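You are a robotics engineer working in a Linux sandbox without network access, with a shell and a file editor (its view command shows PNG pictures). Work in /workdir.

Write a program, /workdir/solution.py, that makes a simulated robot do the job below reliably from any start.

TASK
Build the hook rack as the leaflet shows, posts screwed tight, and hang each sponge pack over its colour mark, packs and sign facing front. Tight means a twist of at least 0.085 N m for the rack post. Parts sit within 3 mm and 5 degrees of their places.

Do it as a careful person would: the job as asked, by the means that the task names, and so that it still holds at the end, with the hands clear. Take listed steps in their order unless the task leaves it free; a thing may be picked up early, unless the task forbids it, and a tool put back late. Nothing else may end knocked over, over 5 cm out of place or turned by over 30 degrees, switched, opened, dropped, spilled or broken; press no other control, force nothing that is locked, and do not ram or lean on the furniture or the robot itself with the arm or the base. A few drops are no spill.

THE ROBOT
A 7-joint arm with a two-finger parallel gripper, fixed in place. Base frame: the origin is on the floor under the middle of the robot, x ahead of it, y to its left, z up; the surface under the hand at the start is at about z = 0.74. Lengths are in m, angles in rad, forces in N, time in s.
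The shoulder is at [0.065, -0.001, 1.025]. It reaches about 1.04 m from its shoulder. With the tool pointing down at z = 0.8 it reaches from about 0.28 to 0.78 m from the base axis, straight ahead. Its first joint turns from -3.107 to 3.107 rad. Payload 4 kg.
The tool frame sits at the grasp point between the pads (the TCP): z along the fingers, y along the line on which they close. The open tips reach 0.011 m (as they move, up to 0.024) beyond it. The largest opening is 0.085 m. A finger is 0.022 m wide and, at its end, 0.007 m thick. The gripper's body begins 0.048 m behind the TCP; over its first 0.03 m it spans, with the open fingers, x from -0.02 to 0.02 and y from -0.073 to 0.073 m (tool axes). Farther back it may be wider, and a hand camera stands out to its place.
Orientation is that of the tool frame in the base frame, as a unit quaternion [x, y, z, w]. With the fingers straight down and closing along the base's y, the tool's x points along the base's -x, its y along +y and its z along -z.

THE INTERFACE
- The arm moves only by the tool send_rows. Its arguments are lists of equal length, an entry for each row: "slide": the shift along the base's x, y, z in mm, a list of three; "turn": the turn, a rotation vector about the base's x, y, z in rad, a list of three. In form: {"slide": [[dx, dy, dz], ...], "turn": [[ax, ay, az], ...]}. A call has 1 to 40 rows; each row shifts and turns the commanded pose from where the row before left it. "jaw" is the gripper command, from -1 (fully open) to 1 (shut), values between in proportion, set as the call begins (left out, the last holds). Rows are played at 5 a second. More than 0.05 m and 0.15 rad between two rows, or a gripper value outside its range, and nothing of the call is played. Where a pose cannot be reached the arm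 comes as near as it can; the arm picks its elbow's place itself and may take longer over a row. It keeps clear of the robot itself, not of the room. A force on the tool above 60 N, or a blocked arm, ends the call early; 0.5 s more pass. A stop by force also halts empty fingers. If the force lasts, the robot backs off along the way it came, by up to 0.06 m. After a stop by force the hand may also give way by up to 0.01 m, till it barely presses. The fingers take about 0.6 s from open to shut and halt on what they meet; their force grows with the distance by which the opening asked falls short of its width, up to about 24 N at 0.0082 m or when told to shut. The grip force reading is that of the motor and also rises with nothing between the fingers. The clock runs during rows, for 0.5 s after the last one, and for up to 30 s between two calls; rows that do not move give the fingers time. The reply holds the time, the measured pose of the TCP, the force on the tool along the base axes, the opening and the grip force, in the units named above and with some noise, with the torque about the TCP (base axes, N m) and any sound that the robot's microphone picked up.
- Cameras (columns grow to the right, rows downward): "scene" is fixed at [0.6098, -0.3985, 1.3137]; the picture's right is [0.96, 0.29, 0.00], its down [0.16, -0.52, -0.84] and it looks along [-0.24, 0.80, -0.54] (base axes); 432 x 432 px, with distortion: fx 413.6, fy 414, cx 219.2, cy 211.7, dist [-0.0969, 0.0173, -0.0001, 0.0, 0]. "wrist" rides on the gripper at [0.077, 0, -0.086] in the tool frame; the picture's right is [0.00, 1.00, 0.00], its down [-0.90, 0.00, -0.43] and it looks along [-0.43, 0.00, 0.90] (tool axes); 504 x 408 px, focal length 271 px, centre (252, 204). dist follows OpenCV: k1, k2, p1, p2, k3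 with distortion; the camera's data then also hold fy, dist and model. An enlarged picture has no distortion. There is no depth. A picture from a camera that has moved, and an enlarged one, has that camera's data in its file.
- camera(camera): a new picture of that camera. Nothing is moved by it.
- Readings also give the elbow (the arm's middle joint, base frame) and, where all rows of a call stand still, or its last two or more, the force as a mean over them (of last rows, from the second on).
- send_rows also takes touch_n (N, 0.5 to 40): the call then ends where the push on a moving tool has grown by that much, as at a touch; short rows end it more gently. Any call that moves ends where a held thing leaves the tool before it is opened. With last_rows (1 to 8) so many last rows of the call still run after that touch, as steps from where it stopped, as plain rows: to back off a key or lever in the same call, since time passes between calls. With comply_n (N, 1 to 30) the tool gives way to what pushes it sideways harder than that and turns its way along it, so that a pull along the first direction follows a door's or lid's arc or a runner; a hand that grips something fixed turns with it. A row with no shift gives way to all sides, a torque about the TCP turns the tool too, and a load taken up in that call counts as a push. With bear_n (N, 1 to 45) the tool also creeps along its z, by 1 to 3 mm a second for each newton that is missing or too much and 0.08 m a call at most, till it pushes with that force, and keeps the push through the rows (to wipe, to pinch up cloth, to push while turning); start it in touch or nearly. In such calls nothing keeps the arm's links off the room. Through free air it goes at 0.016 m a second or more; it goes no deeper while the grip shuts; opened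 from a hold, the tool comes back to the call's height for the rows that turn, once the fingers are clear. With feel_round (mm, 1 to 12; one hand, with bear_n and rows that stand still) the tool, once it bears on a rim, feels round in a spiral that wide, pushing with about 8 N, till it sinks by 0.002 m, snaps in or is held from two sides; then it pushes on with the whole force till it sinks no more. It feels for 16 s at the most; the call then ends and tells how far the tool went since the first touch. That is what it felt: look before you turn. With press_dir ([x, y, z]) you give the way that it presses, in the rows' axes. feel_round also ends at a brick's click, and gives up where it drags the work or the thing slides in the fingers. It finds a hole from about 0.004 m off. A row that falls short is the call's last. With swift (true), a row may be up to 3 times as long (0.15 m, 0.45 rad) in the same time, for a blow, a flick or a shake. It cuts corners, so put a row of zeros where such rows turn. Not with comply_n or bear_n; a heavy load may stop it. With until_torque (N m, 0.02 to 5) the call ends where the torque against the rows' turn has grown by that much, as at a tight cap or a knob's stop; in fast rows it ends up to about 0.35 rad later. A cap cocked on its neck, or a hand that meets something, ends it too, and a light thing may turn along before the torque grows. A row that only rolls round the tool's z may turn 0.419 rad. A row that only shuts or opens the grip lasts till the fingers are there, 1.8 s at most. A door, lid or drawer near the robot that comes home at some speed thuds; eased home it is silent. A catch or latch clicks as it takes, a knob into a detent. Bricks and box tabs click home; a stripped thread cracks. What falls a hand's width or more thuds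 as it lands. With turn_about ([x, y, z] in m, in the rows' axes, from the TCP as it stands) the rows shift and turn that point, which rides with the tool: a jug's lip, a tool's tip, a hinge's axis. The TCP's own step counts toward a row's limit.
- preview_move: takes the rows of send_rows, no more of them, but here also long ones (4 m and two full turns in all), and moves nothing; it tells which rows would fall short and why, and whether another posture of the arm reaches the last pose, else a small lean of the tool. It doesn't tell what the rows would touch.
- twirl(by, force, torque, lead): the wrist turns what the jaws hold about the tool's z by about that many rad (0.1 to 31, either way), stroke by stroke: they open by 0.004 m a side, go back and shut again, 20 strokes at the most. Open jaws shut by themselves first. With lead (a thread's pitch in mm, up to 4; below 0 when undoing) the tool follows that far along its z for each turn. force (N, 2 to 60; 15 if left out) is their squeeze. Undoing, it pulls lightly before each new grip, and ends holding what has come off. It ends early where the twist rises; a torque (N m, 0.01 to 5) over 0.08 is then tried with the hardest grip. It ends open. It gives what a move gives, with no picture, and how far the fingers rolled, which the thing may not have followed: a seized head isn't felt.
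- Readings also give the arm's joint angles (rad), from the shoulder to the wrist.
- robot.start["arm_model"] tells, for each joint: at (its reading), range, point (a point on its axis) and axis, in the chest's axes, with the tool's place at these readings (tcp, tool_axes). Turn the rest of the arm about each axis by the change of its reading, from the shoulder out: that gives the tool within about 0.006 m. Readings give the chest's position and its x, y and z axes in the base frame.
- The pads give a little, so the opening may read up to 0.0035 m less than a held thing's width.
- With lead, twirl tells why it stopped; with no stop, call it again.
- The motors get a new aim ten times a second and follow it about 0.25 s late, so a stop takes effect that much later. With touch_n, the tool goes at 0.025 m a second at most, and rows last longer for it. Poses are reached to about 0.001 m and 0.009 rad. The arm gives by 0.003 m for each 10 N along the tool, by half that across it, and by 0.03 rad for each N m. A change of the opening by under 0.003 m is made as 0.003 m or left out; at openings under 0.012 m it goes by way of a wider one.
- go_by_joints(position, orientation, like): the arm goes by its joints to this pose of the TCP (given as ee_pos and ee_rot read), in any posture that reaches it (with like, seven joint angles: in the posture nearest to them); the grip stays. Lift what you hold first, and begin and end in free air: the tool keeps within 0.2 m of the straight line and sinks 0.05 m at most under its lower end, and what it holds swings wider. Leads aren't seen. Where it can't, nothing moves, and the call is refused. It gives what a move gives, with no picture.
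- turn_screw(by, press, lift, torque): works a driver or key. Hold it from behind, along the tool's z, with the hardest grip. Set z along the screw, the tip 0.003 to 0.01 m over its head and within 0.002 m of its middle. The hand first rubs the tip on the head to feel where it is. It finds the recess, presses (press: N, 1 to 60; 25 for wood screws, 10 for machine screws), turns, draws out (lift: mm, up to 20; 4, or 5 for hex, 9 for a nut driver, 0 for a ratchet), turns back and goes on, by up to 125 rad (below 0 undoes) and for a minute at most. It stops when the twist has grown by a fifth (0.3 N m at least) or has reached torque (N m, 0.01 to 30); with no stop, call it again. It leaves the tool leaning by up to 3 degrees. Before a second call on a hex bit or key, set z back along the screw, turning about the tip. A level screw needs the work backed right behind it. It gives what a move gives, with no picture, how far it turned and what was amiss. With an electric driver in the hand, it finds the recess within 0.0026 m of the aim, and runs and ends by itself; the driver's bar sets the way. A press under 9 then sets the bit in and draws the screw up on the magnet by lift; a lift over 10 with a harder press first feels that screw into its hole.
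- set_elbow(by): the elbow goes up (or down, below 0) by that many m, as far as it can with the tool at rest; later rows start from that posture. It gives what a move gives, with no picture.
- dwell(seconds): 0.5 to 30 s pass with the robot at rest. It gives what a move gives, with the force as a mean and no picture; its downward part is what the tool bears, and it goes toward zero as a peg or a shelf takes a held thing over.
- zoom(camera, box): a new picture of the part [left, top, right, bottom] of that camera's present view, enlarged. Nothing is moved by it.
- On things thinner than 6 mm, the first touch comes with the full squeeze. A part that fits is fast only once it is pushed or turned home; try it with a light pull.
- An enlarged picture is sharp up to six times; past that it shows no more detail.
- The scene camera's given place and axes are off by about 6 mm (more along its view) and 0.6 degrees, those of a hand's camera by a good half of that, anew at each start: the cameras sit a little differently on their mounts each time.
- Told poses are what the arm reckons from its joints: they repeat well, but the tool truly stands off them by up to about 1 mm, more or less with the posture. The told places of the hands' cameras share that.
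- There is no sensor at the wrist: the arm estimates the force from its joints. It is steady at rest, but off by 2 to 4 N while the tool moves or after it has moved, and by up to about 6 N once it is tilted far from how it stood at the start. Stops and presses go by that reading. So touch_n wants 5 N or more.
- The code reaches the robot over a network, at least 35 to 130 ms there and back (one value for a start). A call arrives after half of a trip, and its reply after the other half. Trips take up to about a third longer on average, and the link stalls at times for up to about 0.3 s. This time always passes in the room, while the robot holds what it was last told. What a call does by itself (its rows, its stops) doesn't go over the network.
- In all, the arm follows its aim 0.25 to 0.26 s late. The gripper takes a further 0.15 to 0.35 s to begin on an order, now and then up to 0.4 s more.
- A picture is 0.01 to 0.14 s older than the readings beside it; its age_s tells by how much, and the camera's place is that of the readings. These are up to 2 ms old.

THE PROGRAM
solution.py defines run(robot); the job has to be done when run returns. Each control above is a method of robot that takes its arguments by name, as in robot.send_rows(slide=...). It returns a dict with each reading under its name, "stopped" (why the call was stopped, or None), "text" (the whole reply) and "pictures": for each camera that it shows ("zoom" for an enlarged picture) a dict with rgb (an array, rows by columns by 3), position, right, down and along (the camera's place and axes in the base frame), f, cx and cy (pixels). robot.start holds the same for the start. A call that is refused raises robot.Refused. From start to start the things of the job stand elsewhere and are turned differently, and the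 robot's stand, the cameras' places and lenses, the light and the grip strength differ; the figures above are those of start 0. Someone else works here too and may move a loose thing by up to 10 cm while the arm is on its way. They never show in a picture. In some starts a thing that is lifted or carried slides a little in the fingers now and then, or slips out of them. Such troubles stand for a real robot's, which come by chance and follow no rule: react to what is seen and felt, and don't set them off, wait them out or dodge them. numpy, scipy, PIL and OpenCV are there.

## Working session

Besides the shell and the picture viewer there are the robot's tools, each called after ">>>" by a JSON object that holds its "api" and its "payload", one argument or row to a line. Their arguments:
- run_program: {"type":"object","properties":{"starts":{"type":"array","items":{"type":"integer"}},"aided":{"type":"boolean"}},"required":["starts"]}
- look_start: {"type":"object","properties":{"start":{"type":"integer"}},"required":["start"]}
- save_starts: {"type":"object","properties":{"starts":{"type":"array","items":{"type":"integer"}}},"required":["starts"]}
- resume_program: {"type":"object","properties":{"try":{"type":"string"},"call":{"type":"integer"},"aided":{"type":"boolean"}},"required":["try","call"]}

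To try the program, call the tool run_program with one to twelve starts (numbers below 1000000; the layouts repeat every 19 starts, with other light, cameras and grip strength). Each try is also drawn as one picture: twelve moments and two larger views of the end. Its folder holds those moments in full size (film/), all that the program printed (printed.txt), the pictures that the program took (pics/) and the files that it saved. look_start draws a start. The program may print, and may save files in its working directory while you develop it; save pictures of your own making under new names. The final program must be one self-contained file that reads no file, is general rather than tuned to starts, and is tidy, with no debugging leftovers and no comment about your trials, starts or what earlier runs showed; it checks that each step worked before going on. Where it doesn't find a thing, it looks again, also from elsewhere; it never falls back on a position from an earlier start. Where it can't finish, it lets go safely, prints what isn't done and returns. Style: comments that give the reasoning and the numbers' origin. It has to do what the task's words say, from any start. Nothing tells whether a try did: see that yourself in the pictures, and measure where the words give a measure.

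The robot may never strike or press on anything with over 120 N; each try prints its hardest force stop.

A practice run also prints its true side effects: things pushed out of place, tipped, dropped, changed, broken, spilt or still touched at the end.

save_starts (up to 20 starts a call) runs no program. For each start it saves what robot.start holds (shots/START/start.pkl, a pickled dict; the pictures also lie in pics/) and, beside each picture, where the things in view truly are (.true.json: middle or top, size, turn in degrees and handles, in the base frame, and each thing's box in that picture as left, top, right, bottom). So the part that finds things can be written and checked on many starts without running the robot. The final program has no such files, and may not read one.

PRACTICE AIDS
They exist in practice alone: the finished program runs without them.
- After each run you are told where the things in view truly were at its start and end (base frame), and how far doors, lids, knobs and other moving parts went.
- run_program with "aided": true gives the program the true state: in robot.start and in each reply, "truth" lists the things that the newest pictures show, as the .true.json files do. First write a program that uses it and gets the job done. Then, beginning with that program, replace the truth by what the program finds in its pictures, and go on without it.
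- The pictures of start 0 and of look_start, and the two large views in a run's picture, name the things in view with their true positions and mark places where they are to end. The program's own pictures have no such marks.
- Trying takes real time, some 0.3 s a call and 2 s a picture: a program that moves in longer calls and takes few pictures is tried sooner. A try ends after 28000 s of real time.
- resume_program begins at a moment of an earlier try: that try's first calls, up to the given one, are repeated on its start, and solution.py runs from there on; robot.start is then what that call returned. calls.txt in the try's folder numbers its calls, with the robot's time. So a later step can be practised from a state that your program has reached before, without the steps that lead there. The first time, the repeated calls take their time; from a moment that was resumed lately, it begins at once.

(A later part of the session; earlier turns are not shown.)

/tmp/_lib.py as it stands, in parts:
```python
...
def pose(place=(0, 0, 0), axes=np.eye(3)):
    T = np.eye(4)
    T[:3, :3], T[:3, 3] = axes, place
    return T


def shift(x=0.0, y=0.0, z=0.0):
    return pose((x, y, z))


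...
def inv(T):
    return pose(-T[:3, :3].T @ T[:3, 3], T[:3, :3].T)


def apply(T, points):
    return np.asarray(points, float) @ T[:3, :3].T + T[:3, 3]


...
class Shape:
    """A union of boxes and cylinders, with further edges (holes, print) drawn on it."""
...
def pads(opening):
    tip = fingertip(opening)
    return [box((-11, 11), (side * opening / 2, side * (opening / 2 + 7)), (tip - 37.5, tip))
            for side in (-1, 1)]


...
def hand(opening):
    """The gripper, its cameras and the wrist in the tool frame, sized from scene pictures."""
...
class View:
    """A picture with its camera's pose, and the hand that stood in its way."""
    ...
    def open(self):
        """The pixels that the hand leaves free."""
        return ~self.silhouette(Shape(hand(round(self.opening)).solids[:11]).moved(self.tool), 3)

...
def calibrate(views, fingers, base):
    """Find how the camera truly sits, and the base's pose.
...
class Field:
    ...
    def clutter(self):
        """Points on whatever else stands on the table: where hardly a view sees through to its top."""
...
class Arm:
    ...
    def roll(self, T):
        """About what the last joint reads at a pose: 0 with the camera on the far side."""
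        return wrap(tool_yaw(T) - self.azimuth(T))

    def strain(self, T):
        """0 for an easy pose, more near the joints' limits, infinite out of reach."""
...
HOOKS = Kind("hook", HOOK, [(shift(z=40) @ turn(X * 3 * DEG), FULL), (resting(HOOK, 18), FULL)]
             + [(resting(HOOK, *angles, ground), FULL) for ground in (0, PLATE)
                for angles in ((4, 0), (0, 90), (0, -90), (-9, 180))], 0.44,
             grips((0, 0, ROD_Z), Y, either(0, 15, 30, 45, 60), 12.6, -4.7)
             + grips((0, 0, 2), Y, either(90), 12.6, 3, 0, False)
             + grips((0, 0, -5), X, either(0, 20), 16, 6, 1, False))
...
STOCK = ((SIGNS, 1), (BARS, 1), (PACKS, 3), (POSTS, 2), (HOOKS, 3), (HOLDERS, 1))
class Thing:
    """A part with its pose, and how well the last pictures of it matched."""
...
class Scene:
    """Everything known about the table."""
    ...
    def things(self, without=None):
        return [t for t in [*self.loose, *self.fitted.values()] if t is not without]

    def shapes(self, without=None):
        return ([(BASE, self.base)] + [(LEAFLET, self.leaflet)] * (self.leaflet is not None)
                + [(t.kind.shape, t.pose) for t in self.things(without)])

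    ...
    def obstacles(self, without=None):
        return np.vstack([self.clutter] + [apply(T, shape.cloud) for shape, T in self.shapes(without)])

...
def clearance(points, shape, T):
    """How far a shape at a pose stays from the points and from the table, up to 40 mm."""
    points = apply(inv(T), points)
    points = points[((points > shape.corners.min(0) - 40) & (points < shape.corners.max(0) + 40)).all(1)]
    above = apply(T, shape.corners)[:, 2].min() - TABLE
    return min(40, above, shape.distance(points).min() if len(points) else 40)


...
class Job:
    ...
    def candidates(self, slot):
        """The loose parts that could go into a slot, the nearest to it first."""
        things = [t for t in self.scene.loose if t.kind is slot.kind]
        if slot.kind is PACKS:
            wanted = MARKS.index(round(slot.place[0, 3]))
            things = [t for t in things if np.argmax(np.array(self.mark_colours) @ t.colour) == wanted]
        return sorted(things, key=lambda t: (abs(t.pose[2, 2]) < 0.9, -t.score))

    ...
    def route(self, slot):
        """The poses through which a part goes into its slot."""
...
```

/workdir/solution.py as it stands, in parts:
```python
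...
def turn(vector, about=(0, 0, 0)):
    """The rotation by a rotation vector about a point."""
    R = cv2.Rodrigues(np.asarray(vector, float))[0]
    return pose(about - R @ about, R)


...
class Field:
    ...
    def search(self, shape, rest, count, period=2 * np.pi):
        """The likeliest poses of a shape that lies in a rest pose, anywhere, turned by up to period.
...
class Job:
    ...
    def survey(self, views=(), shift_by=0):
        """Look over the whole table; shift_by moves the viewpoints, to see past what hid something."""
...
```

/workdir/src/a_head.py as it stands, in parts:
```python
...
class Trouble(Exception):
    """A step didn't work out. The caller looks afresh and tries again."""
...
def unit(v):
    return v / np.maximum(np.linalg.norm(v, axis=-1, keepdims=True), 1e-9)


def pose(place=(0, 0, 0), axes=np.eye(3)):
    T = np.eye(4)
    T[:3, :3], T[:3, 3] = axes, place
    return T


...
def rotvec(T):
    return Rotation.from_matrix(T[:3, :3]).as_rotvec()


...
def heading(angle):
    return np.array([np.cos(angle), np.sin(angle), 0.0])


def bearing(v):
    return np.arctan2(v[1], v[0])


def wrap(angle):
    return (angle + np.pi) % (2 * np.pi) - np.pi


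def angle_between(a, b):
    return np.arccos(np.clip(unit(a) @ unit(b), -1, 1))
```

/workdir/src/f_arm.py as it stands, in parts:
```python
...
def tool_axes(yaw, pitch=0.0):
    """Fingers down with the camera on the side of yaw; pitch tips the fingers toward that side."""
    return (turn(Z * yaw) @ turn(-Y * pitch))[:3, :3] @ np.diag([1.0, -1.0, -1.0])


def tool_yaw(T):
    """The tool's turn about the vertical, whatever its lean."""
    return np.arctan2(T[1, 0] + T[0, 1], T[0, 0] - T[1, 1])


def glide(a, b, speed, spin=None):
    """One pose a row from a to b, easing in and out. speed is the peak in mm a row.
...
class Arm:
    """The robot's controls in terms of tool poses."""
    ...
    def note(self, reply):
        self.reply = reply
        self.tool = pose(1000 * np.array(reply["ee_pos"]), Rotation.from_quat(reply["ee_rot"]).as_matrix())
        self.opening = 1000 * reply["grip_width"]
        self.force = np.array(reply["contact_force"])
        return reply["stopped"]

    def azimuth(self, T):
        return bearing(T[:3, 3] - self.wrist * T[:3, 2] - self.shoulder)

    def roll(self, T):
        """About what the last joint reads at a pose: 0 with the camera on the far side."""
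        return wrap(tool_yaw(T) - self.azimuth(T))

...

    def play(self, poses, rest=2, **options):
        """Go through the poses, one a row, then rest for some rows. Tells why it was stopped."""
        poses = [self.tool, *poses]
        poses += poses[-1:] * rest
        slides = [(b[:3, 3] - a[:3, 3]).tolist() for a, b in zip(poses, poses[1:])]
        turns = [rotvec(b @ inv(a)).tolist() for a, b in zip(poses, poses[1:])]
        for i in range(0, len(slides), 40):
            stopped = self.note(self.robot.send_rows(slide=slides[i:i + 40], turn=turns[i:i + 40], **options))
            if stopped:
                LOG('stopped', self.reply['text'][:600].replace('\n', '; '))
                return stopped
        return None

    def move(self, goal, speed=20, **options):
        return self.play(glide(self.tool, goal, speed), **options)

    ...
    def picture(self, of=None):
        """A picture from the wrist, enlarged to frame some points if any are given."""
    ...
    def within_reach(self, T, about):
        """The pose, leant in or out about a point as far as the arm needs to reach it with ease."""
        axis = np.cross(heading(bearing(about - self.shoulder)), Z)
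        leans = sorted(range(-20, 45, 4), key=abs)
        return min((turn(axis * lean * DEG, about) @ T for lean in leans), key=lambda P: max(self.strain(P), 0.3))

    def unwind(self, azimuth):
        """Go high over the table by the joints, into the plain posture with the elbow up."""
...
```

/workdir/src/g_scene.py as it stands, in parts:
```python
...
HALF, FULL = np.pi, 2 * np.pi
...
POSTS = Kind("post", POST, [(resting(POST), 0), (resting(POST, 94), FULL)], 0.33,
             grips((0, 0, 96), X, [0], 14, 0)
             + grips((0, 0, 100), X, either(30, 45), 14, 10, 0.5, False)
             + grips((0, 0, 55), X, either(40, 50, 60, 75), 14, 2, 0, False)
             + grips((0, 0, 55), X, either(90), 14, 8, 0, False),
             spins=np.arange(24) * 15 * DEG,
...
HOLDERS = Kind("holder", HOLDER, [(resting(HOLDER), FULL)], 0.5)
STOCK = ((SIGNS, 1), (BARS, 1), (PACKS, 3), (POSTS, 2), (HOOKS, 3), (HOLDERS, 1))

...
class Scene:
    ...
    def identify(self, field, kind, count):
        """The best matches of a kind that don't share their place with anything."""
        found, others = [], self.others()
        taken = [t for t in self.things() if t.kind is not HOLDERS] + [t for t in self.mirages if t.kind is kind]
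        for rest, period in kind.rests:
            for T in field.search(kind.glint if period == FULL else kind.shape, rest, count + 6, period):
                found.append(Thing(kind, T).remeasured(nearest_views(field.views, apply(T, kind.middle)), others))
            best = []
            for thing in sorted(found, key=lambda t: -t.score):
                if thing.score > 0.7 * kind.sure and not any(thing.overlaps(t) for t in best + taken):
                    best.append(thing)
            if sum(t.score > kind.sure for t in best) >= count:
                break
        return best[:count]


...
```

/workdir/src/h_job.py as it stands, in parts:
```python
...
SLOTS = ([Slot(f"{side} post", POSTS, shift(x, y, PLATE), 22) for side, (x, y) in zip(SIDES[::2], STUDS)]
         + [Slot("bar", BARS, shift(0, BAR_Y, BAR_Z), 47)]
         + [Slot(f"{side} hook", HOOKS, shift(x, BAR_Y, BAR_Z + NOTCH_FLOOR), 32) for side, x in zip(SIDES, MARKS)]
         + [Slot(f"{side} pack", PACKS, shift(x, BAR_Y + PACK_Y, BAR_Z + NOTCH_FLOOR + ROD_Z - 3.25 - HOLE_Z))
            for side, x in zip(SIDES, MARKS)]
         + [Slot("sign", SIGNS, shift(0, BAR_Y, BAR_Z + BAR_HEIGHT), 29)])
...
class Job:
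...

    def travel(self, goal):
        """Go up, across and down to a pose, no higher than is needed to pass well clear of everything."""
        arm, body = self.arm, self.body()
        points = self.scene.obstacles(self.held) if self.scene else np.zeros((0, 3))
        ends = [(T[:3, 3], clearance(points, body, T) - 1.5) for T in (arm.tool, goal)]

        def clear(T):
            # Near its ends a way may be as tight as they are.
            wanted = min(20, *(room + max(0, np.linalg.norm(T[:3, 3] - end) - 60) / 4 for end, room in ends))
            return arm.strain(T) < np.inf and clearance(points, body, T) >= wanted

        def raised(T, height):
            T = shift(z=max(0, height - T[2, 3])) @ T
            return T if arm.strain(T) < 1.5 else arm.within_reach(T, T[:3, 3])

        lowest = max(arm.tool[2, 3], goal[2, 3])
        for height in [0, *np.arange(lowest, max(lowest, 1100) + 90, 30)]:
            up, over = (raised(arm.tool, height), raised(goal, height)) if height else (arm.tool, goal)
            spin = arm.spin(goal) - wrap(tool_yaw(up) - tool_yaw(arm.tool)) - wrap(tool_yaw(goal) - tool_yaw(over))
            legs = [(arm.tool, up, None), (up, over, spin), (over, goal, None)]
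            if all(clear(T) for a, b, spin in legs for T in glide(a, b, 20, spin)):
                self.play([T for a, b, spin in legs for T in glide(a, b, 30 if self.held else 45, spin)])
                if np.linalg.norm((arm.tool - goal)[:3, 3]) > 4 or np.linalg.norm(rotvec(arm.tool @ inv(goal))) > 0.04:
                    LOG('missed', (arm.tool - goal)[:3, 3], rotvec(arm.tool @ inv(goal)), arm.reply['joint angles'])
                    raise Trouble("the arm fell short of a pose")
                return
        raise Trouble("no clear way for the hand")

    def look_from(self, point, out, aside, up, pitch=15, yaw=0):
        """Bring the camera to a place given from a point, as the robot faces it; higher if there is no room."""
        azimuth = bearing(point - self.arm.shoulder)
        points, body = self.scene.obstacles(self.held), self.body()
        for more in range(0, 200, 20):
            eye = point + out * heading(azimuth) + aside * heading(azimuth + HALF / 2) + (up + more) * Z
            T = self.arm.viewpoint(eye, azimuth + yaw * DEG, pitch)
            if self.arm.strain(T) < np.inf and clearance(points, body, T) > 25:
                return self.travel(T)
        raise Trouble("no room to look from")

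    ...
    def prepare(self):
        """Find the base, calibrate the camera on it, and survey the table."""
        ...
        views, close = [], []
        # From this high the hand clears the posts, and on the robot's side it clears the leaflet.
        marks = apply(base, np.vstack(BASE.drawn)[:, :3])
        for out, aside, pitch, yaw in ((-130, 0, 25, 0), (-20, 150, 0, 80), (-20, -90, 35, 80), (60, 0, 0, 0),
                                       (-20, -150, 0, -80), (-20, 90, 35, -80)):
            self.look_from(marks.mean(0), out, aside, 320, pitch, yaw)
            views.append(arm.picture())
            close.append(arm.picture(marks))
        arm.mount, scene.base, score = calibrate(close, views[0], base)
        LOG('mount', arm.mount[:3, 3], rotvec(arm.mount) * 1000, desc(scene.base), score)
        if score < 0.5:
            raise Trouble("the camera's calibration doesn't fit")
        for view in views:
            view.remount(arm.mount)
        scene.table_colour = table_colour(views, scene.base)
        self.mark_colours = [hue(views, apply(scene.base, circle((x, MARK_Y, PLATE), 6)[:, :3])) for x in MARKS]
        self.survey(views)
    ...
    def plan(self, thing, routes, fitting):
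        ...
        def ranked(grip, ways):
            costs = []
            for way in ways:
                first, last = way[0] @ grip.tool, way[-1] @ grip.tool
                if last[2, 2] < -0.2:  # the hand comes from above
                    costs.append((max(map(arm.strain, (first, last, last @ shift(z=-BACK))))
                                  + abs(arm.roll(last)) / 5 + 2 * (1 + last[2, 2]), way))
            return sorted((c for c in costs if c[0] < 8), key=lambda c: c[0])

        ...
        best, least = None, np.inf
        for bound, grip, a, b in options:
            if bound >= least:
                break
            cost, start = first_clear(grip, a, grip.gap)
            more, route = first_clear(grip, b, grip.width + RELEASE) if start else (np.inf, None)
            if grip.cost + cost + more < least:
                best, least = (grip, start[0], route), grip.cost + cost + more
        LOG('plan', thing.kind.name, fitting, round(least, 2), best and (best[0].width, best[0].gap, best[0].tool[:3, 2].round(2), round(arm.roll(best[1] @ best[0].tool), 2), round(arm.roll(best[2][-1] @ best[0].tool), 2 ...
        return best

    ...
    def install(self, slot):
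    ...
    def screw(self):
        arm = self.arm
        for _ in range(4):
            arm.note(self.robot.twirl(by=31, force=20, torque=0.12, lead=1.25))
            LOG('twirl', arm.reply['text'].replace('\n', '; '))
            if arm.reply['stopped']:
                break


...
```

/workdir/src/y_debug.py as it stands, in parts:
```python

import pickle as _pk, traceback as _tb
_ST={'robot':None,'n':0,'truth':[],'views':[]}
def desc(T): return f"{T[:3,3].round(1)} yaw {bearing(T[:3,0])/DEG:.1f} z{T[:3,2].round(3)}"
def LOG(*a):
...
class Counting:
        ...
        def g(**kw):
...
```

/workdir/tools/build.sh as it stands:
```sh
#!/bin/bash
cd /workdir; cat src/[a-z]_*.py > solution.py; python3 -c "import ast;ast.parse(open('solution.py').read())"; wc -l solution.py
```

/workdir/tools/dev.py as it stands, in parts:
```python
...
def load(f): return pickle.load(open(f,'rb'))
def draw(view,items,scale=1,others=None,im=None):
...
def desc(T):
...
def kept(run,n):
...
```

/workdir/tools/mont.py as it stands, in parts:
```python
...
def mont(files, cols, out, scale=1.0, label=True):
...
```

```bash
cd /workdir && cat >> src/y_debug.py <<'E'
def SNAP(job,i):
    K={k.name:k for k,_ in STOCK}
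    def th(t): return (t.kind.name,t.pose,t.score,t.colour)
    s=job.scene; a=job.arm
    d=dict(n=_ST['n'],i=i,base=s.base,leaflet=s.leaflet,loose=[th(t) for t in s.loose],fitted={k:th(t) for k,t in s.fitted.items()},clutter=s.clutter.astype(np.float16),tc=s.table_colour,marks=job.mark_colours,
           arm={k:getattr(a,k) for k in ('shoulder','upper','fore','wrist','mount','lens')})
    _pk.dump(d,open(f'snap{i}.pkl','wb')); LOG('SNAP',i,'time',a.reply['time_s'])
def RESTORE(robot,d):
    K={k.name:k for k,_ in STOCK}
    def th(x):
        t=Thing(K[x[0]],x[1],x[2]); t.colour=x[3]; return t
    job=Job.__new__(Job); a=Arm.__new__(Arm); a.robot=job.robot=robot; a.__dict__.update(d['arm']); job.arm=a
    job.held=job.grip=job.hold=None; _ST['n']=d['n']
    if robot is not None:
        a.note(robot.send_rows(slide=[[0,0,0]],turn=[[0,0,0]])); a.whole=View(robot.camera(camera='wrist')['pictures']['wrist'])
    s=job.scene=Scene(d['base']); s.leaflet=d['leaflet']; s.loose=[th(x) for x in d['loose']]; s.fitted={k:th(x) for k,x in d['fitted'].items()}
    s.clutter=d['clutter'].astype(float); s.table_colour=d['tc']; job.mark_colours=d['marks']
    return job
E
cat > src/z_run.py <<'E'

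def run(robot):
    job=Job(Counting(robot))
    try:
        job.prepare()
        for i,slot in enumerate(SLOTS):
            SNAP(job,i)
            for attempt in range(2):
                try:
                    job.install(slot); break
                except Trouble as t:
                    LOG('TROUBLE',t); print(slot.name,t)
                    if job.held: raise
                    job.arm.move(job.arm.tool@shift(z=-30))
            else: break
    except Exception:
        LOG(_tb.format_exc()); print(_tb.format_exc()[-300:])
E
sed -i 's/torque=0.12, lead/torque=0.2, lead/; s/LOG(.twirl., arm.reply\[.text.\].replace(.\\n., .; .))/LOG("twirl", arm.reply["time_s"], arm.tool[2, 3], arm.reply["torque"], arm.reply["text"].split("chest axes")[1][54:].replace("\\n", "; "))/' src/h_job.py
python3 - <<'E'
s=open('/workdir/src/f_arm.py').read()
s=s.replace("LOG('stopped', self.reply['text'][:600].replace('\\n', '; '))","LOG('stopped', self.tool[:3, 3], self.force, self.opening, stopped[:90], self.reply.get('sound'))")
open('/workdir/src/f_arm.py','w').write(s)
E
grep -n 'LOG("twirl' src/h_job.py; bash tools/build.sh
```

```text
362:            LOG("twirl", arm.reply["time_s"], arm.tool[2, 3], arm.reply["torque"], arm.reply["text"].split("chest axes")[1][54:].replace("\n", "; "))
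1401 solution.py
```

>>> {"api": "run_program", "payload": {
  "starts": [5,0],
  "aided": true
}}

```text
start 5: the program ran to its end; ended at 472 s after 131 calls; force stops 0; side effects: none; picture: runs/008_start5/film.png
truly, at the start (base frame, m): hook rack base middle [0.465, 0.463, 0.751], turned -55.0 degrees; notched bar middle [0.494, 0.606, 0.749], turned -48.0 degrees; saddle hook middle [0.538, 0.224, 0.771], turned -19.0 degrees; saddle hook middle [0.581, 0.21, 0.771], turned -19.0 degrees; saddle hook middle [0.623, 0.196, 0.771], turned -19.0 degrees; pink sponge pack middle [0.25, 0.587, 0.785], turned -64.0 degrees; orange sponge pack middle [0.342, 0.674, 0.785], turned 152.0 degrees; purple sponge pack middle [0.176, 0.486, 0.785], turned -164.0 degrees; hook rack sign middle [0.388, 0.355, 0.766], turned -40.0 degrees; rack post middle [0.688, 0.347, 0.818], turned 100.0 degrees; rack post middle [0.69, 0.267, 0.818], turned 155.0 degrees; hook holder middle [0.588, 0.231, 0.76], turned -19.0 degrees; lip balm middle [0.714, 0.085, 0.773], turned -45.0 degrees; face cream jar middle [0.765, 0.136, 0.762], turned -45.0 degrees; roll-on perfume middle [0.813, 0.184, 0.78], turned -45.0 degrees; serum bottle middle [0.857, 0.228, 0.784], turned -45.0 degrees
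truly, at the end (base frame, m): hook rack base middle [0.465, 0.463, 0.751], turned -55.0 degrees; notched bar middle [0.494, 0.606, 0.749], turned -48.0 degrees; saddle hook middle [0.538, 0.224, 0.771], turned -19.0 degrees; saddle hook middle [0.581, 0.21, 0.771], turned -19.0 degrees; saddle hook middle [0.623, 0.196, 0.771], turned -19.0 degrees; pink sponge pack middle [0.25, 0.587, 0.785], turned -64.0 degrees; orange sponge pack middle [0.342, 0.674, 0.785], turned 152.0 degrees; purple sponge pack middle [0.176, 0.486, 0.785], turned -164.0 degrees; hook rack sign middle [0.388, 0.355, 0.766], turned -40.0 degrees; rack post middle [0.564, 0.38, 0.831], turned 77.0 degrees; rack post middle [0.423, 0.586, 0.831], turned -170.0 degrees; hook rack leaflet middle [0.715, 0.63, 0.873], turned -35.0 degrees; hook holder middle [0.588, 0.231, 0.76], turned -19.0 degrees; address label middle [0.25, 0.759, 0.815], turned -45.0 degrees; label feeder middle [0.294, 0.803, 0.777], turned -45.0 degrees; roll-on perfume middle [0.813, 0.184, 0.78], turned -45.0 degrees
truly, parts that move: brown carton back wall turns from 90 (shut) to 0 (open) degrees: 178 at the start, 178 to 178 on the way, 178 at the end; brown carton right wall turns from 90 (shut) to 0 (open) degrees: 2 at the start, 2 to 2 on the way, 2 at the end; brown carton back bottom flap turns from 90 (shut) to 0 (open) degrees: 0 at the start, 0 to 0 on the way, 0 at the end; brown carton right bottom flap turns from 90 (shut) to 0 (open) degrees: -0 at the start, -0 to -0 on the way, -0 at the end
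bar no way to grip the bar
bar no way to grip the bar

start 0: the program ran to its end; ended at 540 s after 155 calls; force stops 0; side effects: none; picture: runs/008_start0/film.png
truly, at the start (base frame, m): hook rack base middle [0.454, 0.356, 0.751], turned -54.0 degrees; notched bar middle [0.325, 0.207, 0.749], turned -48.0 degrees; saddle hook middle [0.518, 0.135, 0.771], turned -49.0 degrees; saddle hook middle [0.547, 0.101, 0.771], turned -49.0 degrees; saddle hook middle [0.576, 0.067, 0.771], turned -49.0 degrees; pink sponge pack middle [0.285, 0.487, 0.785], turned -48.0 degrees; orange sponge pack middle [0.426, 0.595, 0.785], turned -80.0 degrees; purple sponge pack middle [0.184, 0.34, 0.785], turned -29.0 degrees; hook rack sign middle [0.375, 0.274, 0.766], turned -41.0 degrees; rack post middle [0.63, 0.217, 0.75], turned -93.0 degrees; rack post middle [0.666, 0.153, 0.818], turned 148.0 degrees; face powder box middle [0.039, 0.52, 0.752], turned -45.0 degrees; address label middle [0.214, 0.653, 0.815], turned -45.0 degrees; mascara box middle [0.106, 0.601, 0.751], turned -45.0 degrees; label feeder middle [0.259, 0.697, 0.777], turned -45.0 degrees; brown carton right bottom flap middle [-0.048, 0.638, 0.744], turned to -0.0 degrees (shut 90.0, open 0.0)
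truly, at the end (base frame, m): hook rack base middle [0.455, 0.356, 0.751], turned -54.0 degrees; notched bar middle [0.483, 0.378, 0.881], turned -54.0 degrees; saddle hook middle [0.518, 0.135, 0.771], turned -49.0 degrees; saddle hook middle [0.547, 0.101, 0.771], turned -49.0 degrees; saddle hook middle [0.576, 0.067, 0.771], turned -49.0 degrees; orange sponge pack middle [0.426, 0.595, 0.785], turned -80.0 degrees; purple sponge pack middle [0.184, 0.34, 0.785], turned -29.0 degrees; hook rack sign middle [0.375, 0.274, 0.766], turned -41.0 degrees; rack post middle [0.556, 0.276, 0.831], turned -145.0 degrees; rack post middle [0.41, 0.478, 0.831], turned -173.0 degrees; hook holder middle [0.563, 0.115, 0.76], turned -49.0 degrees; wrapped soap middle [0.626, -0.074, 0.765], turned -45.0 degrees; lip balm middle [0.679, -0.021, 0.773], turned -45.0 degrees; face cream jar middle [0.73, 0.03, 0.762], turned -45.0 degrees; roll-on perfume middle [0.778, 0.078, 0.78], turned -45.0 degrees; hook rack leaflet middle [0.674, 0.47, 0.873], turned -50.0 degrees
truly, parts that move: brown carton right bottom flap turns from 90 (shut) to 0 (open) degrees: -0 at the start, -0 to -0 on the way, -0 at the end; brown carton right top flap turns from 90 (shut) to 0 (open) degrees: -0 at the start, -0 to -0 on the way, -0 at the end; brown carton back bottom flap turns from 90 (shut) to 0 (open) degrees: 0 at the start, 0 to 0 on the way, 0 at the end; brown carton right wall turns from 90 (shut) to 0 (open) degrees: 2 at the start, 2 to 2 on the way, 2 at the end
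left hook no way to grip the hook
left hook no way to grip the hook
```

```bash
cd /workdir; grep -v stock runs/008_start0/log.txt | cut -c1-220; grep -E "twirl|bar|plan" runs/008_start5/log.txt | grep -v stock| cut -c1-200
```

```text
[23] mount [-3.85 -3.82  2.79] [4.28 5.73 2.08] [454.6 356.5 738.8] yaw -53.8 z[ 0.001 -0.001  1.   ] 0.804792482986452
[36] SNAP 0 time 59.4
[42] close left post [665.8 153.6 738.9] yaw 42.4 z[-0. -0.  1.] 0.53 [-0.44  0.7  -1.65] 
[42] plan post True 0.02 (14, 30, array([ 0.,  0., -1.]), np.float64(-0.03), np.float64(-0.05))
[45] hover 15 [665.7 153.3 738.9] yaw -77.6 z[-0. -0.  1.] 0.54
[47] hover 0 [665.5 153.2 738.9] yaw -77.6 z[-0. -0.  1.] 0.54
[49] closed 14.1 24.2 [ 0.3 -1.1 -1.1]
[50] lifted 14.1 23.8 [-1.4 -1.7 -1.5]
[52] hold [-1.59 -0.68  2.03] [-0.21  0.3   0.03] 0.55
[54] rack [-0.33 -0.23 -0.43] 0.1291516706331231 0.72
[54] MARK before insert left post
[55] stopped [409.8 477.9 877.2] [-0.7 -0.9 -0.4] 14.1 stopped in row 14: the force on the tool changed by as much as was asked; the commanded po None
[55] short 3.9793485458968276 [-0.7 -0.9 -0.4] 112.8
[56] twirl 174.4 874.3 [-0.02, 0.03, -0.21] fingers rolled: 15.708; strokes: 6
[57] twirl 238.3 873.0 [-0.07, -0.16, -0.12] fingers rolled: 9.547; strokes: 6; stopped: the twist at the wrist rose to the torque asked for
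[65] placed left post [-0.39  0.56  0.02] [0.13 0.05 1.64] 0.52 247.7
[65] SNAP 1 time 247.7
[71] close right post [633.5 295.4 754.6] yaw -2.5 z[-0.04 -1.   -0.08] 0.53 [ 0.61 -0.22  1.01] 
[71] plan post True inf None
[71] plan post False 3.19 (14, 30, array([ 0.  ,  0.87, -0.5 ]), np.float64(-1.71), np.float64(0.01))
[74] hover 15 [634.8 296.3 754.9] yaw 177.4 z[-0.04 -1.   -0.08] 0.52
[76] hover 0 [634.9 296.1 755.2] yaw 177.4 z[-0.04 -1.   -0.08] 0.59
[78] closed 14.1 23.3 [-0.3  2.9 -0.9]
[79] lifted 14.1 23.3 [-0.6  1.4 -1. ]
[82] hold [ 0.28 -0.34  0.34] [-0.09  0.59 -0.55] 0.41
[83] park short 0.6329844751935558
[91] close right post [661.8 158.4 739.2] yaw -74.7 z[0. 0. 1.] 0.56 [-2.88  0.33 -1.32] 
[91] plan post True 0.03 (14, 30, array([ 0.,  0., -1.]), np.float64(0.01), np.float64(0.12))
[94] hover 15 [662.  158.7 739.2] yaw -74.7 z[0. 0. 1.] 0.6
[96] hover 0 [662.1 158.6 739.2] yaw -74.8 z[ 0. -0.  1.] 0.57
[98] closed 14.1 24.0 [-0.7 -0.3 -1.2]
[99] lifted 14.1 23.9 [-0.4 -1.3 -2.6]
[101] hold [-1.03 -0.62  1.44] [-0.2   0.21  0.02] 0.5
[103] rack [-1.4  -0.45 -0.03] -0.27421390390033495 0.74
[103] MARK before insert right post
[104] stopped [558.8 276.7 881.4] [-2.2 -1.3 -0.9] 14.1 stopped in row 11: the force on the tool changed by as much as was asked; the commanded po None
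[104] short 8.874971419114981 [-2.2 -1.3 -0.9] 319.0
[105] twirl 389.6 880.5 [0.26, 0.09, -0.09] fingers rolled: 16.057; strokes: 6
[106] twirl 458.2 879.4 [-0.23, 0.03, 0.02] fingers rolled: 11.345; strokes: 6; stopped: it turns too hard, or the strokes slip, at about 0.17 N m
[114] placed right post [-0.64 -0.78  0.79] [ 0.1  -0.03  0.76] 0.55 468.5
[114] SNAP 2 time 468.5
[120] close bar [324.9 208.1 738.9] yaw 132.0 z[0.01 0.   1.  ] 0.67 [-0.56  0.54  0.29] 
[120] plan bar True 0.9 (6, 22, array([ 0.,  0., -1.]), np.float64(1.51), np.float64(1.4))
[123] hover 15 [324.9 206.7 738.8] yaw -48.0 z[0.01 0.   1.  ] 0.51
[125] hover 0 [325.2 206.5 738.8] yaw -48.0 z[0.01 0.   1.  ] 0.6
[127] closed 5.8999999999999995 23.1 [-0.8  0.9 -1.2]
[128] lifted 5.8999999999999995 23.1 [-1.4  1.  -2.7]
[130] hold [-0.84 -0.33  0.4 ] [-0.04 -0.05 -0.2 ] 0.58
[132] rack [-0.08 -0.5  -0.31] -0.0426784102514386 0.86
[132] MARK before insert bar
[133] short 1.2681449809572471 [-0.1 -4.3 -1.3] 505.4
[141] placed bar [-1.16  0.26  0.31] [ 0.61 -0.05 -0.12] 0.65 517.7
[141] SNAP 3 time 517.7
[147] close left hook [568.4 120.9 779.4] yaw -49.0 z[-0.04 -0.05  1.  ] 0.52 [-1.04  0.61  0.19] 
[147] plan hook True inf None
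[147] plan hook False inf None
[147] plan hook False inf None
[147] TROUBLE no way to grip the hook
[154] close left hook [568.3 120.9 779.2] yaw -48.5 z[-0.03 -0.07  1.  ] 0.52 [ 0.08  0.02 -0.45] 
[154] plan hook True inf None
[154] plan hook False inf None
[154] plan hook False inf None
[154] TROUBLE no way to grip the hook
[46] plan post True inf None
[46] plan post False 1.98 (14, 30, array([ 0.  ,  0.5 , -0.87]), np.float64(0.02), np.float64(-0.67))
[65] plan post True 1.77 (14, 30, array([ 0.,  0., -1.]), np.float64(0.11), np.float64(0.11))
[79] twirl 213.9 876.0 [-0.02, 0.07, 0.07] fingers rolled: 15.359; strokes: 6
[80] twirl 284.2 873.5 [0.25, 0.11, -0.12] fingers rolled: 10.14; strokes: 7; stopped: the twist at the wrist rose to the torque asked for
[94] plan post True 0.46 (14, 30, array([ 0.,  0., -1.]), np.float64(-0.04), np.float64(-0.04))
[108] twirl 380.1 874.7 [0.39, 0.03, 0.03] fingers rolled: 15.533; strokes: 6
[109] twirl 441.0 872.3 [0.14, 0.17, 0.03] fingers rolled: 9.652; strokes: 6; stopped: the twist at the wrist rose to the torque asked for
[123] close bar [493.4 606.1 739.4] yaw 131.6 z[-0.  0.  1.] 0.76 [ 0.08  0.39 -0.64] 
[123] plan bar True inf None
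[123] plan bar False inf None
[123] plan bar False inf None
[123] TROUBLE no way to grip the bar
[130] close bar [493.6 606.2 739.2] yaw 131.6 z[-0.  0.  1.] 0.77 [ 0.17  0.13 -0.15] 
[130] plan bar True inf None
[130] plan bar False inf None
[130] plan bar False inf None
[130] TROUBLE no way to grip the bar
```

```bash
cd /workdir && cat > /tmp/m.py <<'E'
exec(open('/workdir/tools/dev.py').read())
job=RESTORE(None,load('runs/008_start0/snap3.pkl')); slot=SLOTS[3]; sc=job.scene
t=job.candidates(slot)[0]; R=job.route(slot)
for g in HOOKS.grips:
    if abs(g.tool[2,2]+1)<1e-6 and g.fits:
        for nm,T in (('pick',t.pose@g.tool),('place',R[-1]@g.tool)):
            print(nm,g.gap,round(job.arm.strain(T),2),round(job.arm.roll(T),2),'clutter',round(clearance(sc.clutter,hand(round(g.gap)),T),1),[round(float(clearance(apply(P,s.cloud),hand(round(g.gap)),T)),1) for s,P in sc.shapes(t)])
print([x.kind.name for x in sc.things(t)])
c=apply(inv(t.pose),sc.clutter); c=c[np.linalg.norm(c[:,:2],axis=1)<45]; print(len(c),c.min(0),c.max(0))
E
python3 /tmp/m.py
```

```text
pick 28.6 0.0 2.06 clutter 29.1 [29.1, 29.1, 29.1, 29.1, 29.1, 29.1, 27.2, 26.8, -2.0, 29.1, 29.1, 29.1]
place 28.6 0.0 1.35 clutter 40 [40.0, 40.0, 40.0, 40.0, 40.0, 40.0, 40.0, 40.0, 40.0, 38.3, 40.0, 11.5]
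pick 20.6 0.0 2.06 clutter 28.7 [28.7, 28.7, 28.7, 28.7, 28.7, 28.7, 26.3, 26.0, -1.2, 28.7, 28.7, 28.7]
place 20.6 0.0 1.35 clutter 40 [40.0, 40.0, 40.0, 40.0, 40.0, 40.0, 40.0, 40.0, 40.0, 36.9, 40.0, 7.5]
pick 28.6 0.0 -1.08 clutter 29.1 [29.1, 29.1, 29.1, 29.1, 29.1, 29.1, 27.2, 26.8, -2.0, 29.1, 29.1, 29.1]
place 28.6 0.0 -1.79 clutter 40 [40.0, 40.0, 40.0, 40.0, 40.0, 40.0, 40.0, 40.0, 40.0, 38.3, 40.0, 11.5]
pick 20.6 0.0 -1.08 clutter 28.7 [28.7, 28.7, 28.7, 28.7, 28.7, 28.7, 26.3, 26.0, -1.2, 28.7, 28.7, 28.7]
place 20.6 0.0 -1.79 clutter 40 [40.0, 40.0, 40.0, 40.0, 40.0, 40.0, 40.0, 40.0, 40.0, 36.9, 40.0, 7.5]
['sign', 'pack', 'pack', 'pack', 'hook', 'hook', 'holder', 'post', 'post', 'bar']Traceback (most recent call last):
  File "/tmp/m.py", line 9, in <module>
    c=apply(inv(t.pose),sc.clutter); c=c[np.linalg.norm(c[:,:2],axis=1)<45]; print(len(c),c.min(0),c.max(0))
                                                                                          ~~~~~^^^
    return umr_minimum(a, axis, None, out, keepdims, initial, where)
ValueError: zero-size array to reduction operation minimum which has no identity
```

```bash
cd /workdir && grep stock runs/008_start0/log.txt; cat > /tmp/m.py <<'E'
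exec(open('/workdir/tools/dev.py').read())
job=RESTORE(None,load('runs/008_start0/snap3.pkl')); sc=job.scene
ns=[int(f[-8:-4]) for f in sorted(glob.glob('runs/008_start0/v0*.pkl'))]; print(ns[:30])
v=kept('008_start0',147); w=kept('008_start0',54); u=kept('008_start0',52); b=kept('008_start0',132)
mont([draw(v,[(t.kind.shape,t.pose) for t in sc.loose]),draw(w,[]),draw(u,[]),draw(b,[])],2,'view/a.png',1.2)
E
python3 /tmp/m.py
```

```text
[36] stock [('sign', [375.0, 274.0, 764.0], 0.68), ('bar', [326.0, 208.0, 748.0], 0.63), ('pack', [427.0, 596.0, 783.0], 0.67), ('pack', [285.0, 488.0, 783.0], 0.63), ('pack', [184.0, 341.0, 784.0], 0.6), ('post', [666.0, 153.0, 819.0], 0.67), ('post', [629.0, 217.0, 748.0], 0.33), ('hook', [548.0, 102.0, 769.0], 0.51), ('hook', [518.0, 136.0, 770.0], 0.51), ('hook', [577.0, 68.0, 769.0], 0.49), ('holder', [565.0, 116.0, 758.0], 0.41)]
[5, 7, 8, 10, 11, 13, 14, 16, 17, 19, 20, 22, 23, 26, 28, 30, 32, 34, 36, 38, 39, 41, 42, 45, 47, 52, 54, 61, 62, 64]
```

View /workdir/view/a.png

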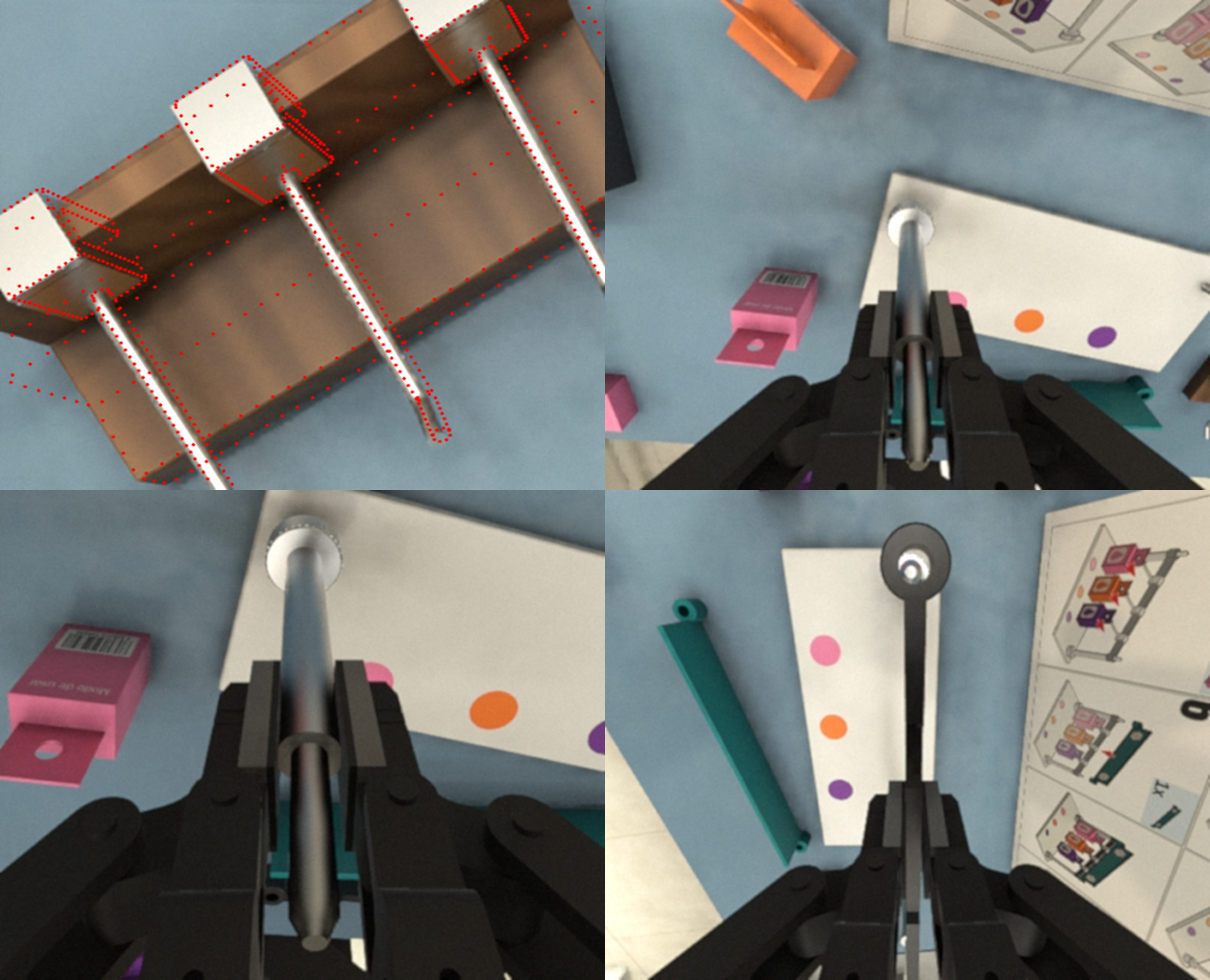

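```bash
cd /workdir && python3 - <<'E'
s=open('src/g_scene.py').read()
s=s.replace('''            for T in field.search(kind.glint if period == FULL else kind.shape, rest, count + 6, period):
''','''            guesses = field.search(kind.glint if period == FULL else kind.shape, rest, count + 6, period)
            if period == FULL:  # from afar, one end may pass for the other
                guesses += [turn(Z * HALF, apply(T, kind.middle)) @ T for T in guesses[:count + 1]]
            for T in guesses:
''')
s=s.replace("(POSTS, 2), (HOOKS, 3), (HOLDERS, 1))","(POSTS, 2), (HOLDERS, 1), (HOOKS, 3))")
open('src/g_scene.py','w').write(s)
E
cat > src/z_run.py <<'E'

RESUME=None
def run(robot):
    robot=Counting(robot); first=0
    try:
        if RESUME:
            import base64,zlib
            d=_pk.loads(zlib.decompress(base64.b64decode(RESUME))); job=RESTORE(robot,d); first=d['i']
            job.scene.loose=[t for t in job.scene.loose if t.kind is not HOLDERS]; job.survey()
        else:
            job=Job(robot); job.prepare()
        for i,slot in enumerate(SLOTS):
            if i<first: continue
            SNAP(job,i)
            for attempt in range(2):
                try:
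                    job.install(slot); break
                except Trouble as t:
                    LOG('TROUBLE',t); print(slot.name,t)
                    if job.held: raise
                    job.arm.move(job.arm.tool@shift(z=-30))
            else: break
    except Exception:
        LOG(_tb.format_exc()); print(_tb.format_exc()[-300:])
E
cat > tools/resume.sh <<'E'
#!/bin/bash
# resume.sh run snap
cd /workdir; bash tools/build.sh >/dev/null
python3 - "$1" "$2" <<'P'
import sys,base64,zlib,pickle
b=open(f'runs/{sys.argv[1]}/snap{sys.argv[2]}.pkl','rb').read()
s=open('solution.py').read().replace('RESUME=None','RESUME='+repr(base64.b64encode(zlib.compress(b))))
open('solution.py','w').write(s); print('call',pickle.loads(b)['n'],len(s))
P
E
bash tools/resume.sh 008_start0 3
```

```text
call 141 261903
```

>>> {"api": "resume_program", "payload": {
  "try": "008_start0",
  "call": 141,
  "aided": true
}}

```text
start 0: the program ran to its end; ended at 539 s after 14 calls; force stops 0; side effects: none; picture: runs/009_start0/film.png
truly, at the start (base frame, m): hook rack base middle [0.454, 0.356, 0.751], turned -54.0 degrees; notched bar middle [0.325, 0.207, 0.749], turned -48.0 degrees; saddle hook middle [0.518, 0.135, 0.771], turned -49.0 degrees; saddle hook middle [0.547, 0.101, 0.771], turned -49.0 degrees; saddle hook middle [0.576, 0.067, 0.771], turned -49.0 degrees; pink sponge pack middle [0.285, 0.487, 0.785], turned -48.0 degrees; orange sponge pack middle [0.426, 0.595, 0.785], turned -80.0 degrees; purple sponge pack middle [0.184, 0.34, 0.785], turned -29.0 degrees; hook rack sign middle [0.375, 0.274, 0.766], turned -41.0 degrees; rack post middle [0.63, 0.217, 0.75], turned -93.0 degrees; rack post middle [0.666, 0.153, 0.818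], turned 148.0 degrees; face powder box middle [0.039, 0.52, 0.752], turned -45.0 degrees; address label middle [0.214, 0.653, 0.815], turned -45.0 degrees; mascara box middle [0.106, 0.601, 0.751], turned -45.0 degrees; label feeder middle [0.259, 0.697, 0.777], turned -45.0 degrees; brown carton right bottom flap middle [-0.048, 0.638, 0.744], turned to -0.0 degrees (shut 90.0, open 0.0)
truly, at the end (base frame, m): hook rack base middle [0.455, 0.356, 0.751], turned -54.0 degrees; notched bar middle [0.483, 0.378, 0.881], turned -54.0 degrees; saddle hook middle [0.518, 0.135, 0.771], turned -49.0 degrees; saddle hook middle [0.547, 0.101, 0.771], turned -49.0 degrees; saddle hook middle [0.576, 0.067, 0.771], turned -49.0 degrees; pink sponge pack middle [0.285, 0.487, 0.785], turned -48.0 degrees; orange sponge pack middle [0.426, 0.595, 0.785], turned -80.0 degrees; purple sponge pack middle [0.184, 0.34, 0.785], turned -29.0 degrees; hook rack sign middle [0.375, 0.274, 0.766], turned -41.0 degrees; rack post middle [0.556, 0.276, 0.831], turned -145.0 degrees; rack post middle [0.41, 0.478, 0.831], turned -173.0 degrees; face powder box middle [0.039, 0.52, 0.752], turned -45.0 degrees
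truly, parts that move: brown carton right bottom flap turns from 90 (shut) to 0 (open) degrees: -0 at the start, -0 to -0 on the way, -0 at the end; brown carton right top flap turns from 90 (shut) to 0 (open) degrees: -0 at the start, -0 to -0 on the way, -0 at the end; brown carton back bottom flap turns from 90 (shut) to 0 (open) degrees: 0 at the start, 0 to 0 on the way, 0 at the end; brown carton right wall turns from 90 (shut) to 0 (open) degrees: 2 at the start, 2 to 2 on the way, 2 at the end
~^^^^^^^^^^^^^^^^^^^^^^^^^^^^^^^^^^^^^^^^^^^^^^^^^^^^^^^^^^
  File "solution.py", line 1062, in look_from
    return self.travel(T)
           ~~~~~~~~~~~^^^
  File "solution.py", line 1050, in travel
    raise Trouble("the arm fell short of a pose")
<run_path>.Trouble: the arm fell short of a pose
```

```bash
cd /workdir; head -5 runs/009_start0/log.txt | cut -c1-220; tail -14 runs/009_start0/calls.txt; python3 - <<'E'
exec(open('/workdir/tools/dev.py').read())
for n in (146,148,150,152,154):
    try: print(n,desc(kept('009_start0',n).tool))
    except Exception as e: pass
E
```

```text
[155] missed [ 115.55 -137.99    2.19] [-0.04  0.04  0.  ] [1.888, 1.199, 2.627, 2.117, 2.257, -2.049, -1.817]
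[155] Traceback (most recent call last):
  File "solution.py", line 1396, in run
    job.scene.loose=[t for t in job.scene.loose if t.kind is not HOLDERS]; job.survey()
                                                                           ~~~~~~~~~~^^
142 518.5 s send_rows
143 518.6 s camera
144 520.1 s send_rows
145 524.2 s send_rows
146 524.2 s camera
147 527.7 s send_rows
148 527.7 s camera
149 531.2 s send_rows
150 531.2 s camera
151 534.0 s send_rows
152 534.1 s camera
153 537.3 s send_rows
154 537.4 s camera
155 539.0 s send_rows
146 [ 247.02  547.87 1032.86] yaw 41.86 z[ 0.23  0.2  -0.95]
148 [ 435.24  340.49 1032.49] yaw 42.03 z[ 0.23  0.21 -0.95]
150 [ 622.64  132.05 1033.17] yaw 42.00 z[ 0.23  0.21 -0.95]
152 [ 456.58    9.64 1030.85] yaw 42.22 z[ 0.25  0.23 -0.94]
154 [ 274.55  195.58 1035.47] yaw 41.88 z[ 0.19  0.18 -0.97]
```

```bash
cd /workdir && python3 - <<'E'
s=open('src/f_arm.py').read()
a=s.index("    def roll(self, T):"); b=s.index("    def play(self")
s=s[:a]+'''    def posture(self, T):
        """The wrist's distance from the shoulder, and the last three joints' angles with the elbow on top."""
        x, z = T[:3, 0], T[:3, 2]
        span = T[:3, 3] - self.wrist * z - self.shoulder
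        d = np.linalg.norm(span)
        out, aside = span / d, heading(bearing(span) + np.pi / 2)
        along = min((d * d + self.fore ** 2 - self.upper ** 2) / (2 * d * self.fore), 1)
        forearm = along * out - np.sqrt(max(1 - along ** 2, 0)) * cross(out, aside)
        hinge = unit(cross(forearm, z))
        return (d, np.arctan2(-z @ aside, z @ cross(aside, forearm)), angle_between(forearm, z),
                np.arctan2(x @ hinge, x @ cross(z, hinge)))

    def strain(self, T):
        """0 for an easy pose, more near the joints' limits, infinite out of reach."""
        d, twist, bend, roll = self.posture(T)
        # The wrist bends by 2.04 at most, and flips over if it is led past straight.
        if not (280 < d < self.upper + self.fore - 12 and 0.25 < bend < 1.9 and abs(twist) < 2.1):
            return np.inf
        # A straight elbow makes the joints whirl; the last joint stops at 3.05.
        return (max(0, d - 690) / 30 + max(0, 0.5 - bend) * 4 + max(0, bend - 1.6) * 3
                + max(0, abs(twist) - 1.3) * 2 + max(0, abs(roll) - 2.3) * 1.5)

    def can_follow(self, poses):
        """Whether all are within reach, without winding up the last joint. The elbow lends it a little."""
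        rolls = np.unwrap([self.reply["joint angles"][6], *(self.posture(T)[3] for T in poses)])
        return all(self.strain(T) < np.inf for T in poses) and abs(rolls[-1]) < 3.25 and np.abs(rolls).max() < 3.5

    def raise_elbow(self):
        """The elbow drifts sideways as the hand turns, until some joint meets its limit."""
        if abs(self.reply["joint angles"][2]) > 0.7 and abs(self.posture(self.tool)[3]) < 2.8:
            t, q, T = self.reply['time_s'], self.reply['joint angles'], self.tool  #DBG
            self.note(self.robot.set_elbow(by=0.3))
            LOG('elbow', round(self.reply['time_s'] - t, 1), q, self.reply['joint angles'], (self.tool - T)[:3, 3])

    @property
    def flipped(self):
        _, _, elbow, _, twist, bend, _ = self.reply["joint angles"]
        return abs(elbow) > 2.2 or abs(twist) > 2.4 or bend < 0

'''+s[b:]
open('src/f_arm.py','w').write(s)
s=open('src/a_head.py').read()
s=s.replace('''def pose(place''','''def cross(a, b):
    """As np.cross, which is slow for single vectors."""
    return np.array([a[1] * b[2] - a[2] * b[1], a[2] * b[0] - a[0] * b[2], a[0] * b[1] - a[1] * b[0]])


def pose(place''')
open('src/a_head.py','w').write(s)

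s=open('src/h_job.py').read()
a=s.index("    def travel(self, goal):"); b=s.index("    def look_from(")
s=s[:a]+'''    def ways(self, goal):
        """Ways up, across and down to a pose, the lowest first, as lists of poses with their turns."""
        arm = self.arm

        def raised(T, height, upright):
            T = pose((*T[:2, 3], max(T[2, 3], height)), tool_axes(tool_yaw(T)) if upright else T[:3, :3])
            return T if arm.strain(T) < 1.5 else arm.within_reach(T, T[:3, 3])

        lowest = max(arm.tool[2, 3], goal[2, 3])
        for height, upright in itertools.product([0, *np.arange(lowest, max(lowest, 1100) + 90, 30)], (False, True)):
            up, over = (raised(T, height, upright) if height else T for T in (arm.tool, goal))
            spin = wrap(tool_yaw(over) - tool_yaw(up))
            for spin in (spin, spin - np.copysign(FULL, spin)):
                yield [(arm.tool, up, None), (up, over, spin), (over, goal, None)]

    def travel(self, goal):
        """Go to a pose by the lowest way that passes well clear of everything."""
        arm, body = self.arm, self.body()
        if arm.flipped and not self.held:
            LOG('flipped', arm.reply['joint angles'])
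            arm.unwind(arm.azimuth(arm.tool))
        points = self.scene.obstacles(self.held) if self.scene else np.zeros((0, 3))
        ends = [(T[:3, 3], clearance(points, body, T) - 1.5) for T in (arm.tool, goal)]

        def clear(T):
            # Near its ends a way may be as tight as they are.
            wanted = min(20, *(room + max(0, np.linalg.norm(T[:3, 3] - end) - 60) / 4 for end, room in ends))
            return clearance(points, body, T) >= wanted

        for legs in self.ways(goal):
            poses = [T for a, b, spin in legs for T in glide(a, b, 25, spin)]
            if arm.can_follow(poses[1:]) and all(map(clear, poses)):
                self.play([T for a, b, spin in legs for T in glide(a, b, 30 if self.held else 45, spin)])
                arm.raise_elbow()
                if np.linalg.norm((arm.tool - goal)[:3, 3]) > 4 or np.linalg.norm(rotvec(arm.tool @ inv(goal))) > 0.04:
                    LOG('missed', (arm.tool - goal)[:3, 3], rotvec(arm.tool @ inv(goal)), arm.reply['joint angles'])
                    raise Trouble("the arm fell short of a pose")
                return
        raise Trouble("no clear way for the hand")

'''+s[b:]
s=s.replace("abs(arm.roll(last)) / 5","abs(arm.posture(last)[3]) / 5").replace("round(arm.roll(best[1] @ best[0].tool), 2), round(arm.roll(best[2][-1] @ best[0].tool), 2)","np.array(arm.posture(best[1] @ best[0].tool)), np.array(arm.posture(best[2][-1] @ best[0].tool))")
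s=s.replace("calibrate(close, views[0], base)","calibrate(close, arm.picture(apply(arm.tool, Shape(pads(arm.opening)).corners)), base)")
open('src/h_job.py','w').write(s)
E
cat > /tmp/m.py <<'E'
exec(open('/workdir/tools/dev.py').read())
d=load('runs/006_start17/data.pkl')
class R: start=d['start']
a=Arm(R)
for v in d['views'][::2]:
    if abs(v['q'][2])<.45: print(np.array(v['q']),np.array(a.posture(v['tool'])))
E
python3 /tmp/m.py; bash tools/resume.sh 008_start0 3
```

```text
[ 0.91  0.18 -0.03  1.67  0.01  0.81 -0.01] [499.63  -0.     0.81  -0.  ]
[ 0.76  0.75  0.05  0.95 -0.04  1.44  0.02] [655.44  -0.     1.44  -0.  ]
[ 0.72  0.24 -0.02  2.36 -0.02 -0.14  0.03] [297.95  -3.13   0.14   3.14]
[ 1.36  0.2   0.45  1.65 -0.07  1.23 -0.17] [507.76   0.02   1.22  -0.27]
[ 0.31 -0.36 -0.26  2.35 -0.33  0.58  0.38] [296.38   0.     0.55  -0.  ]
call 141 263468
```

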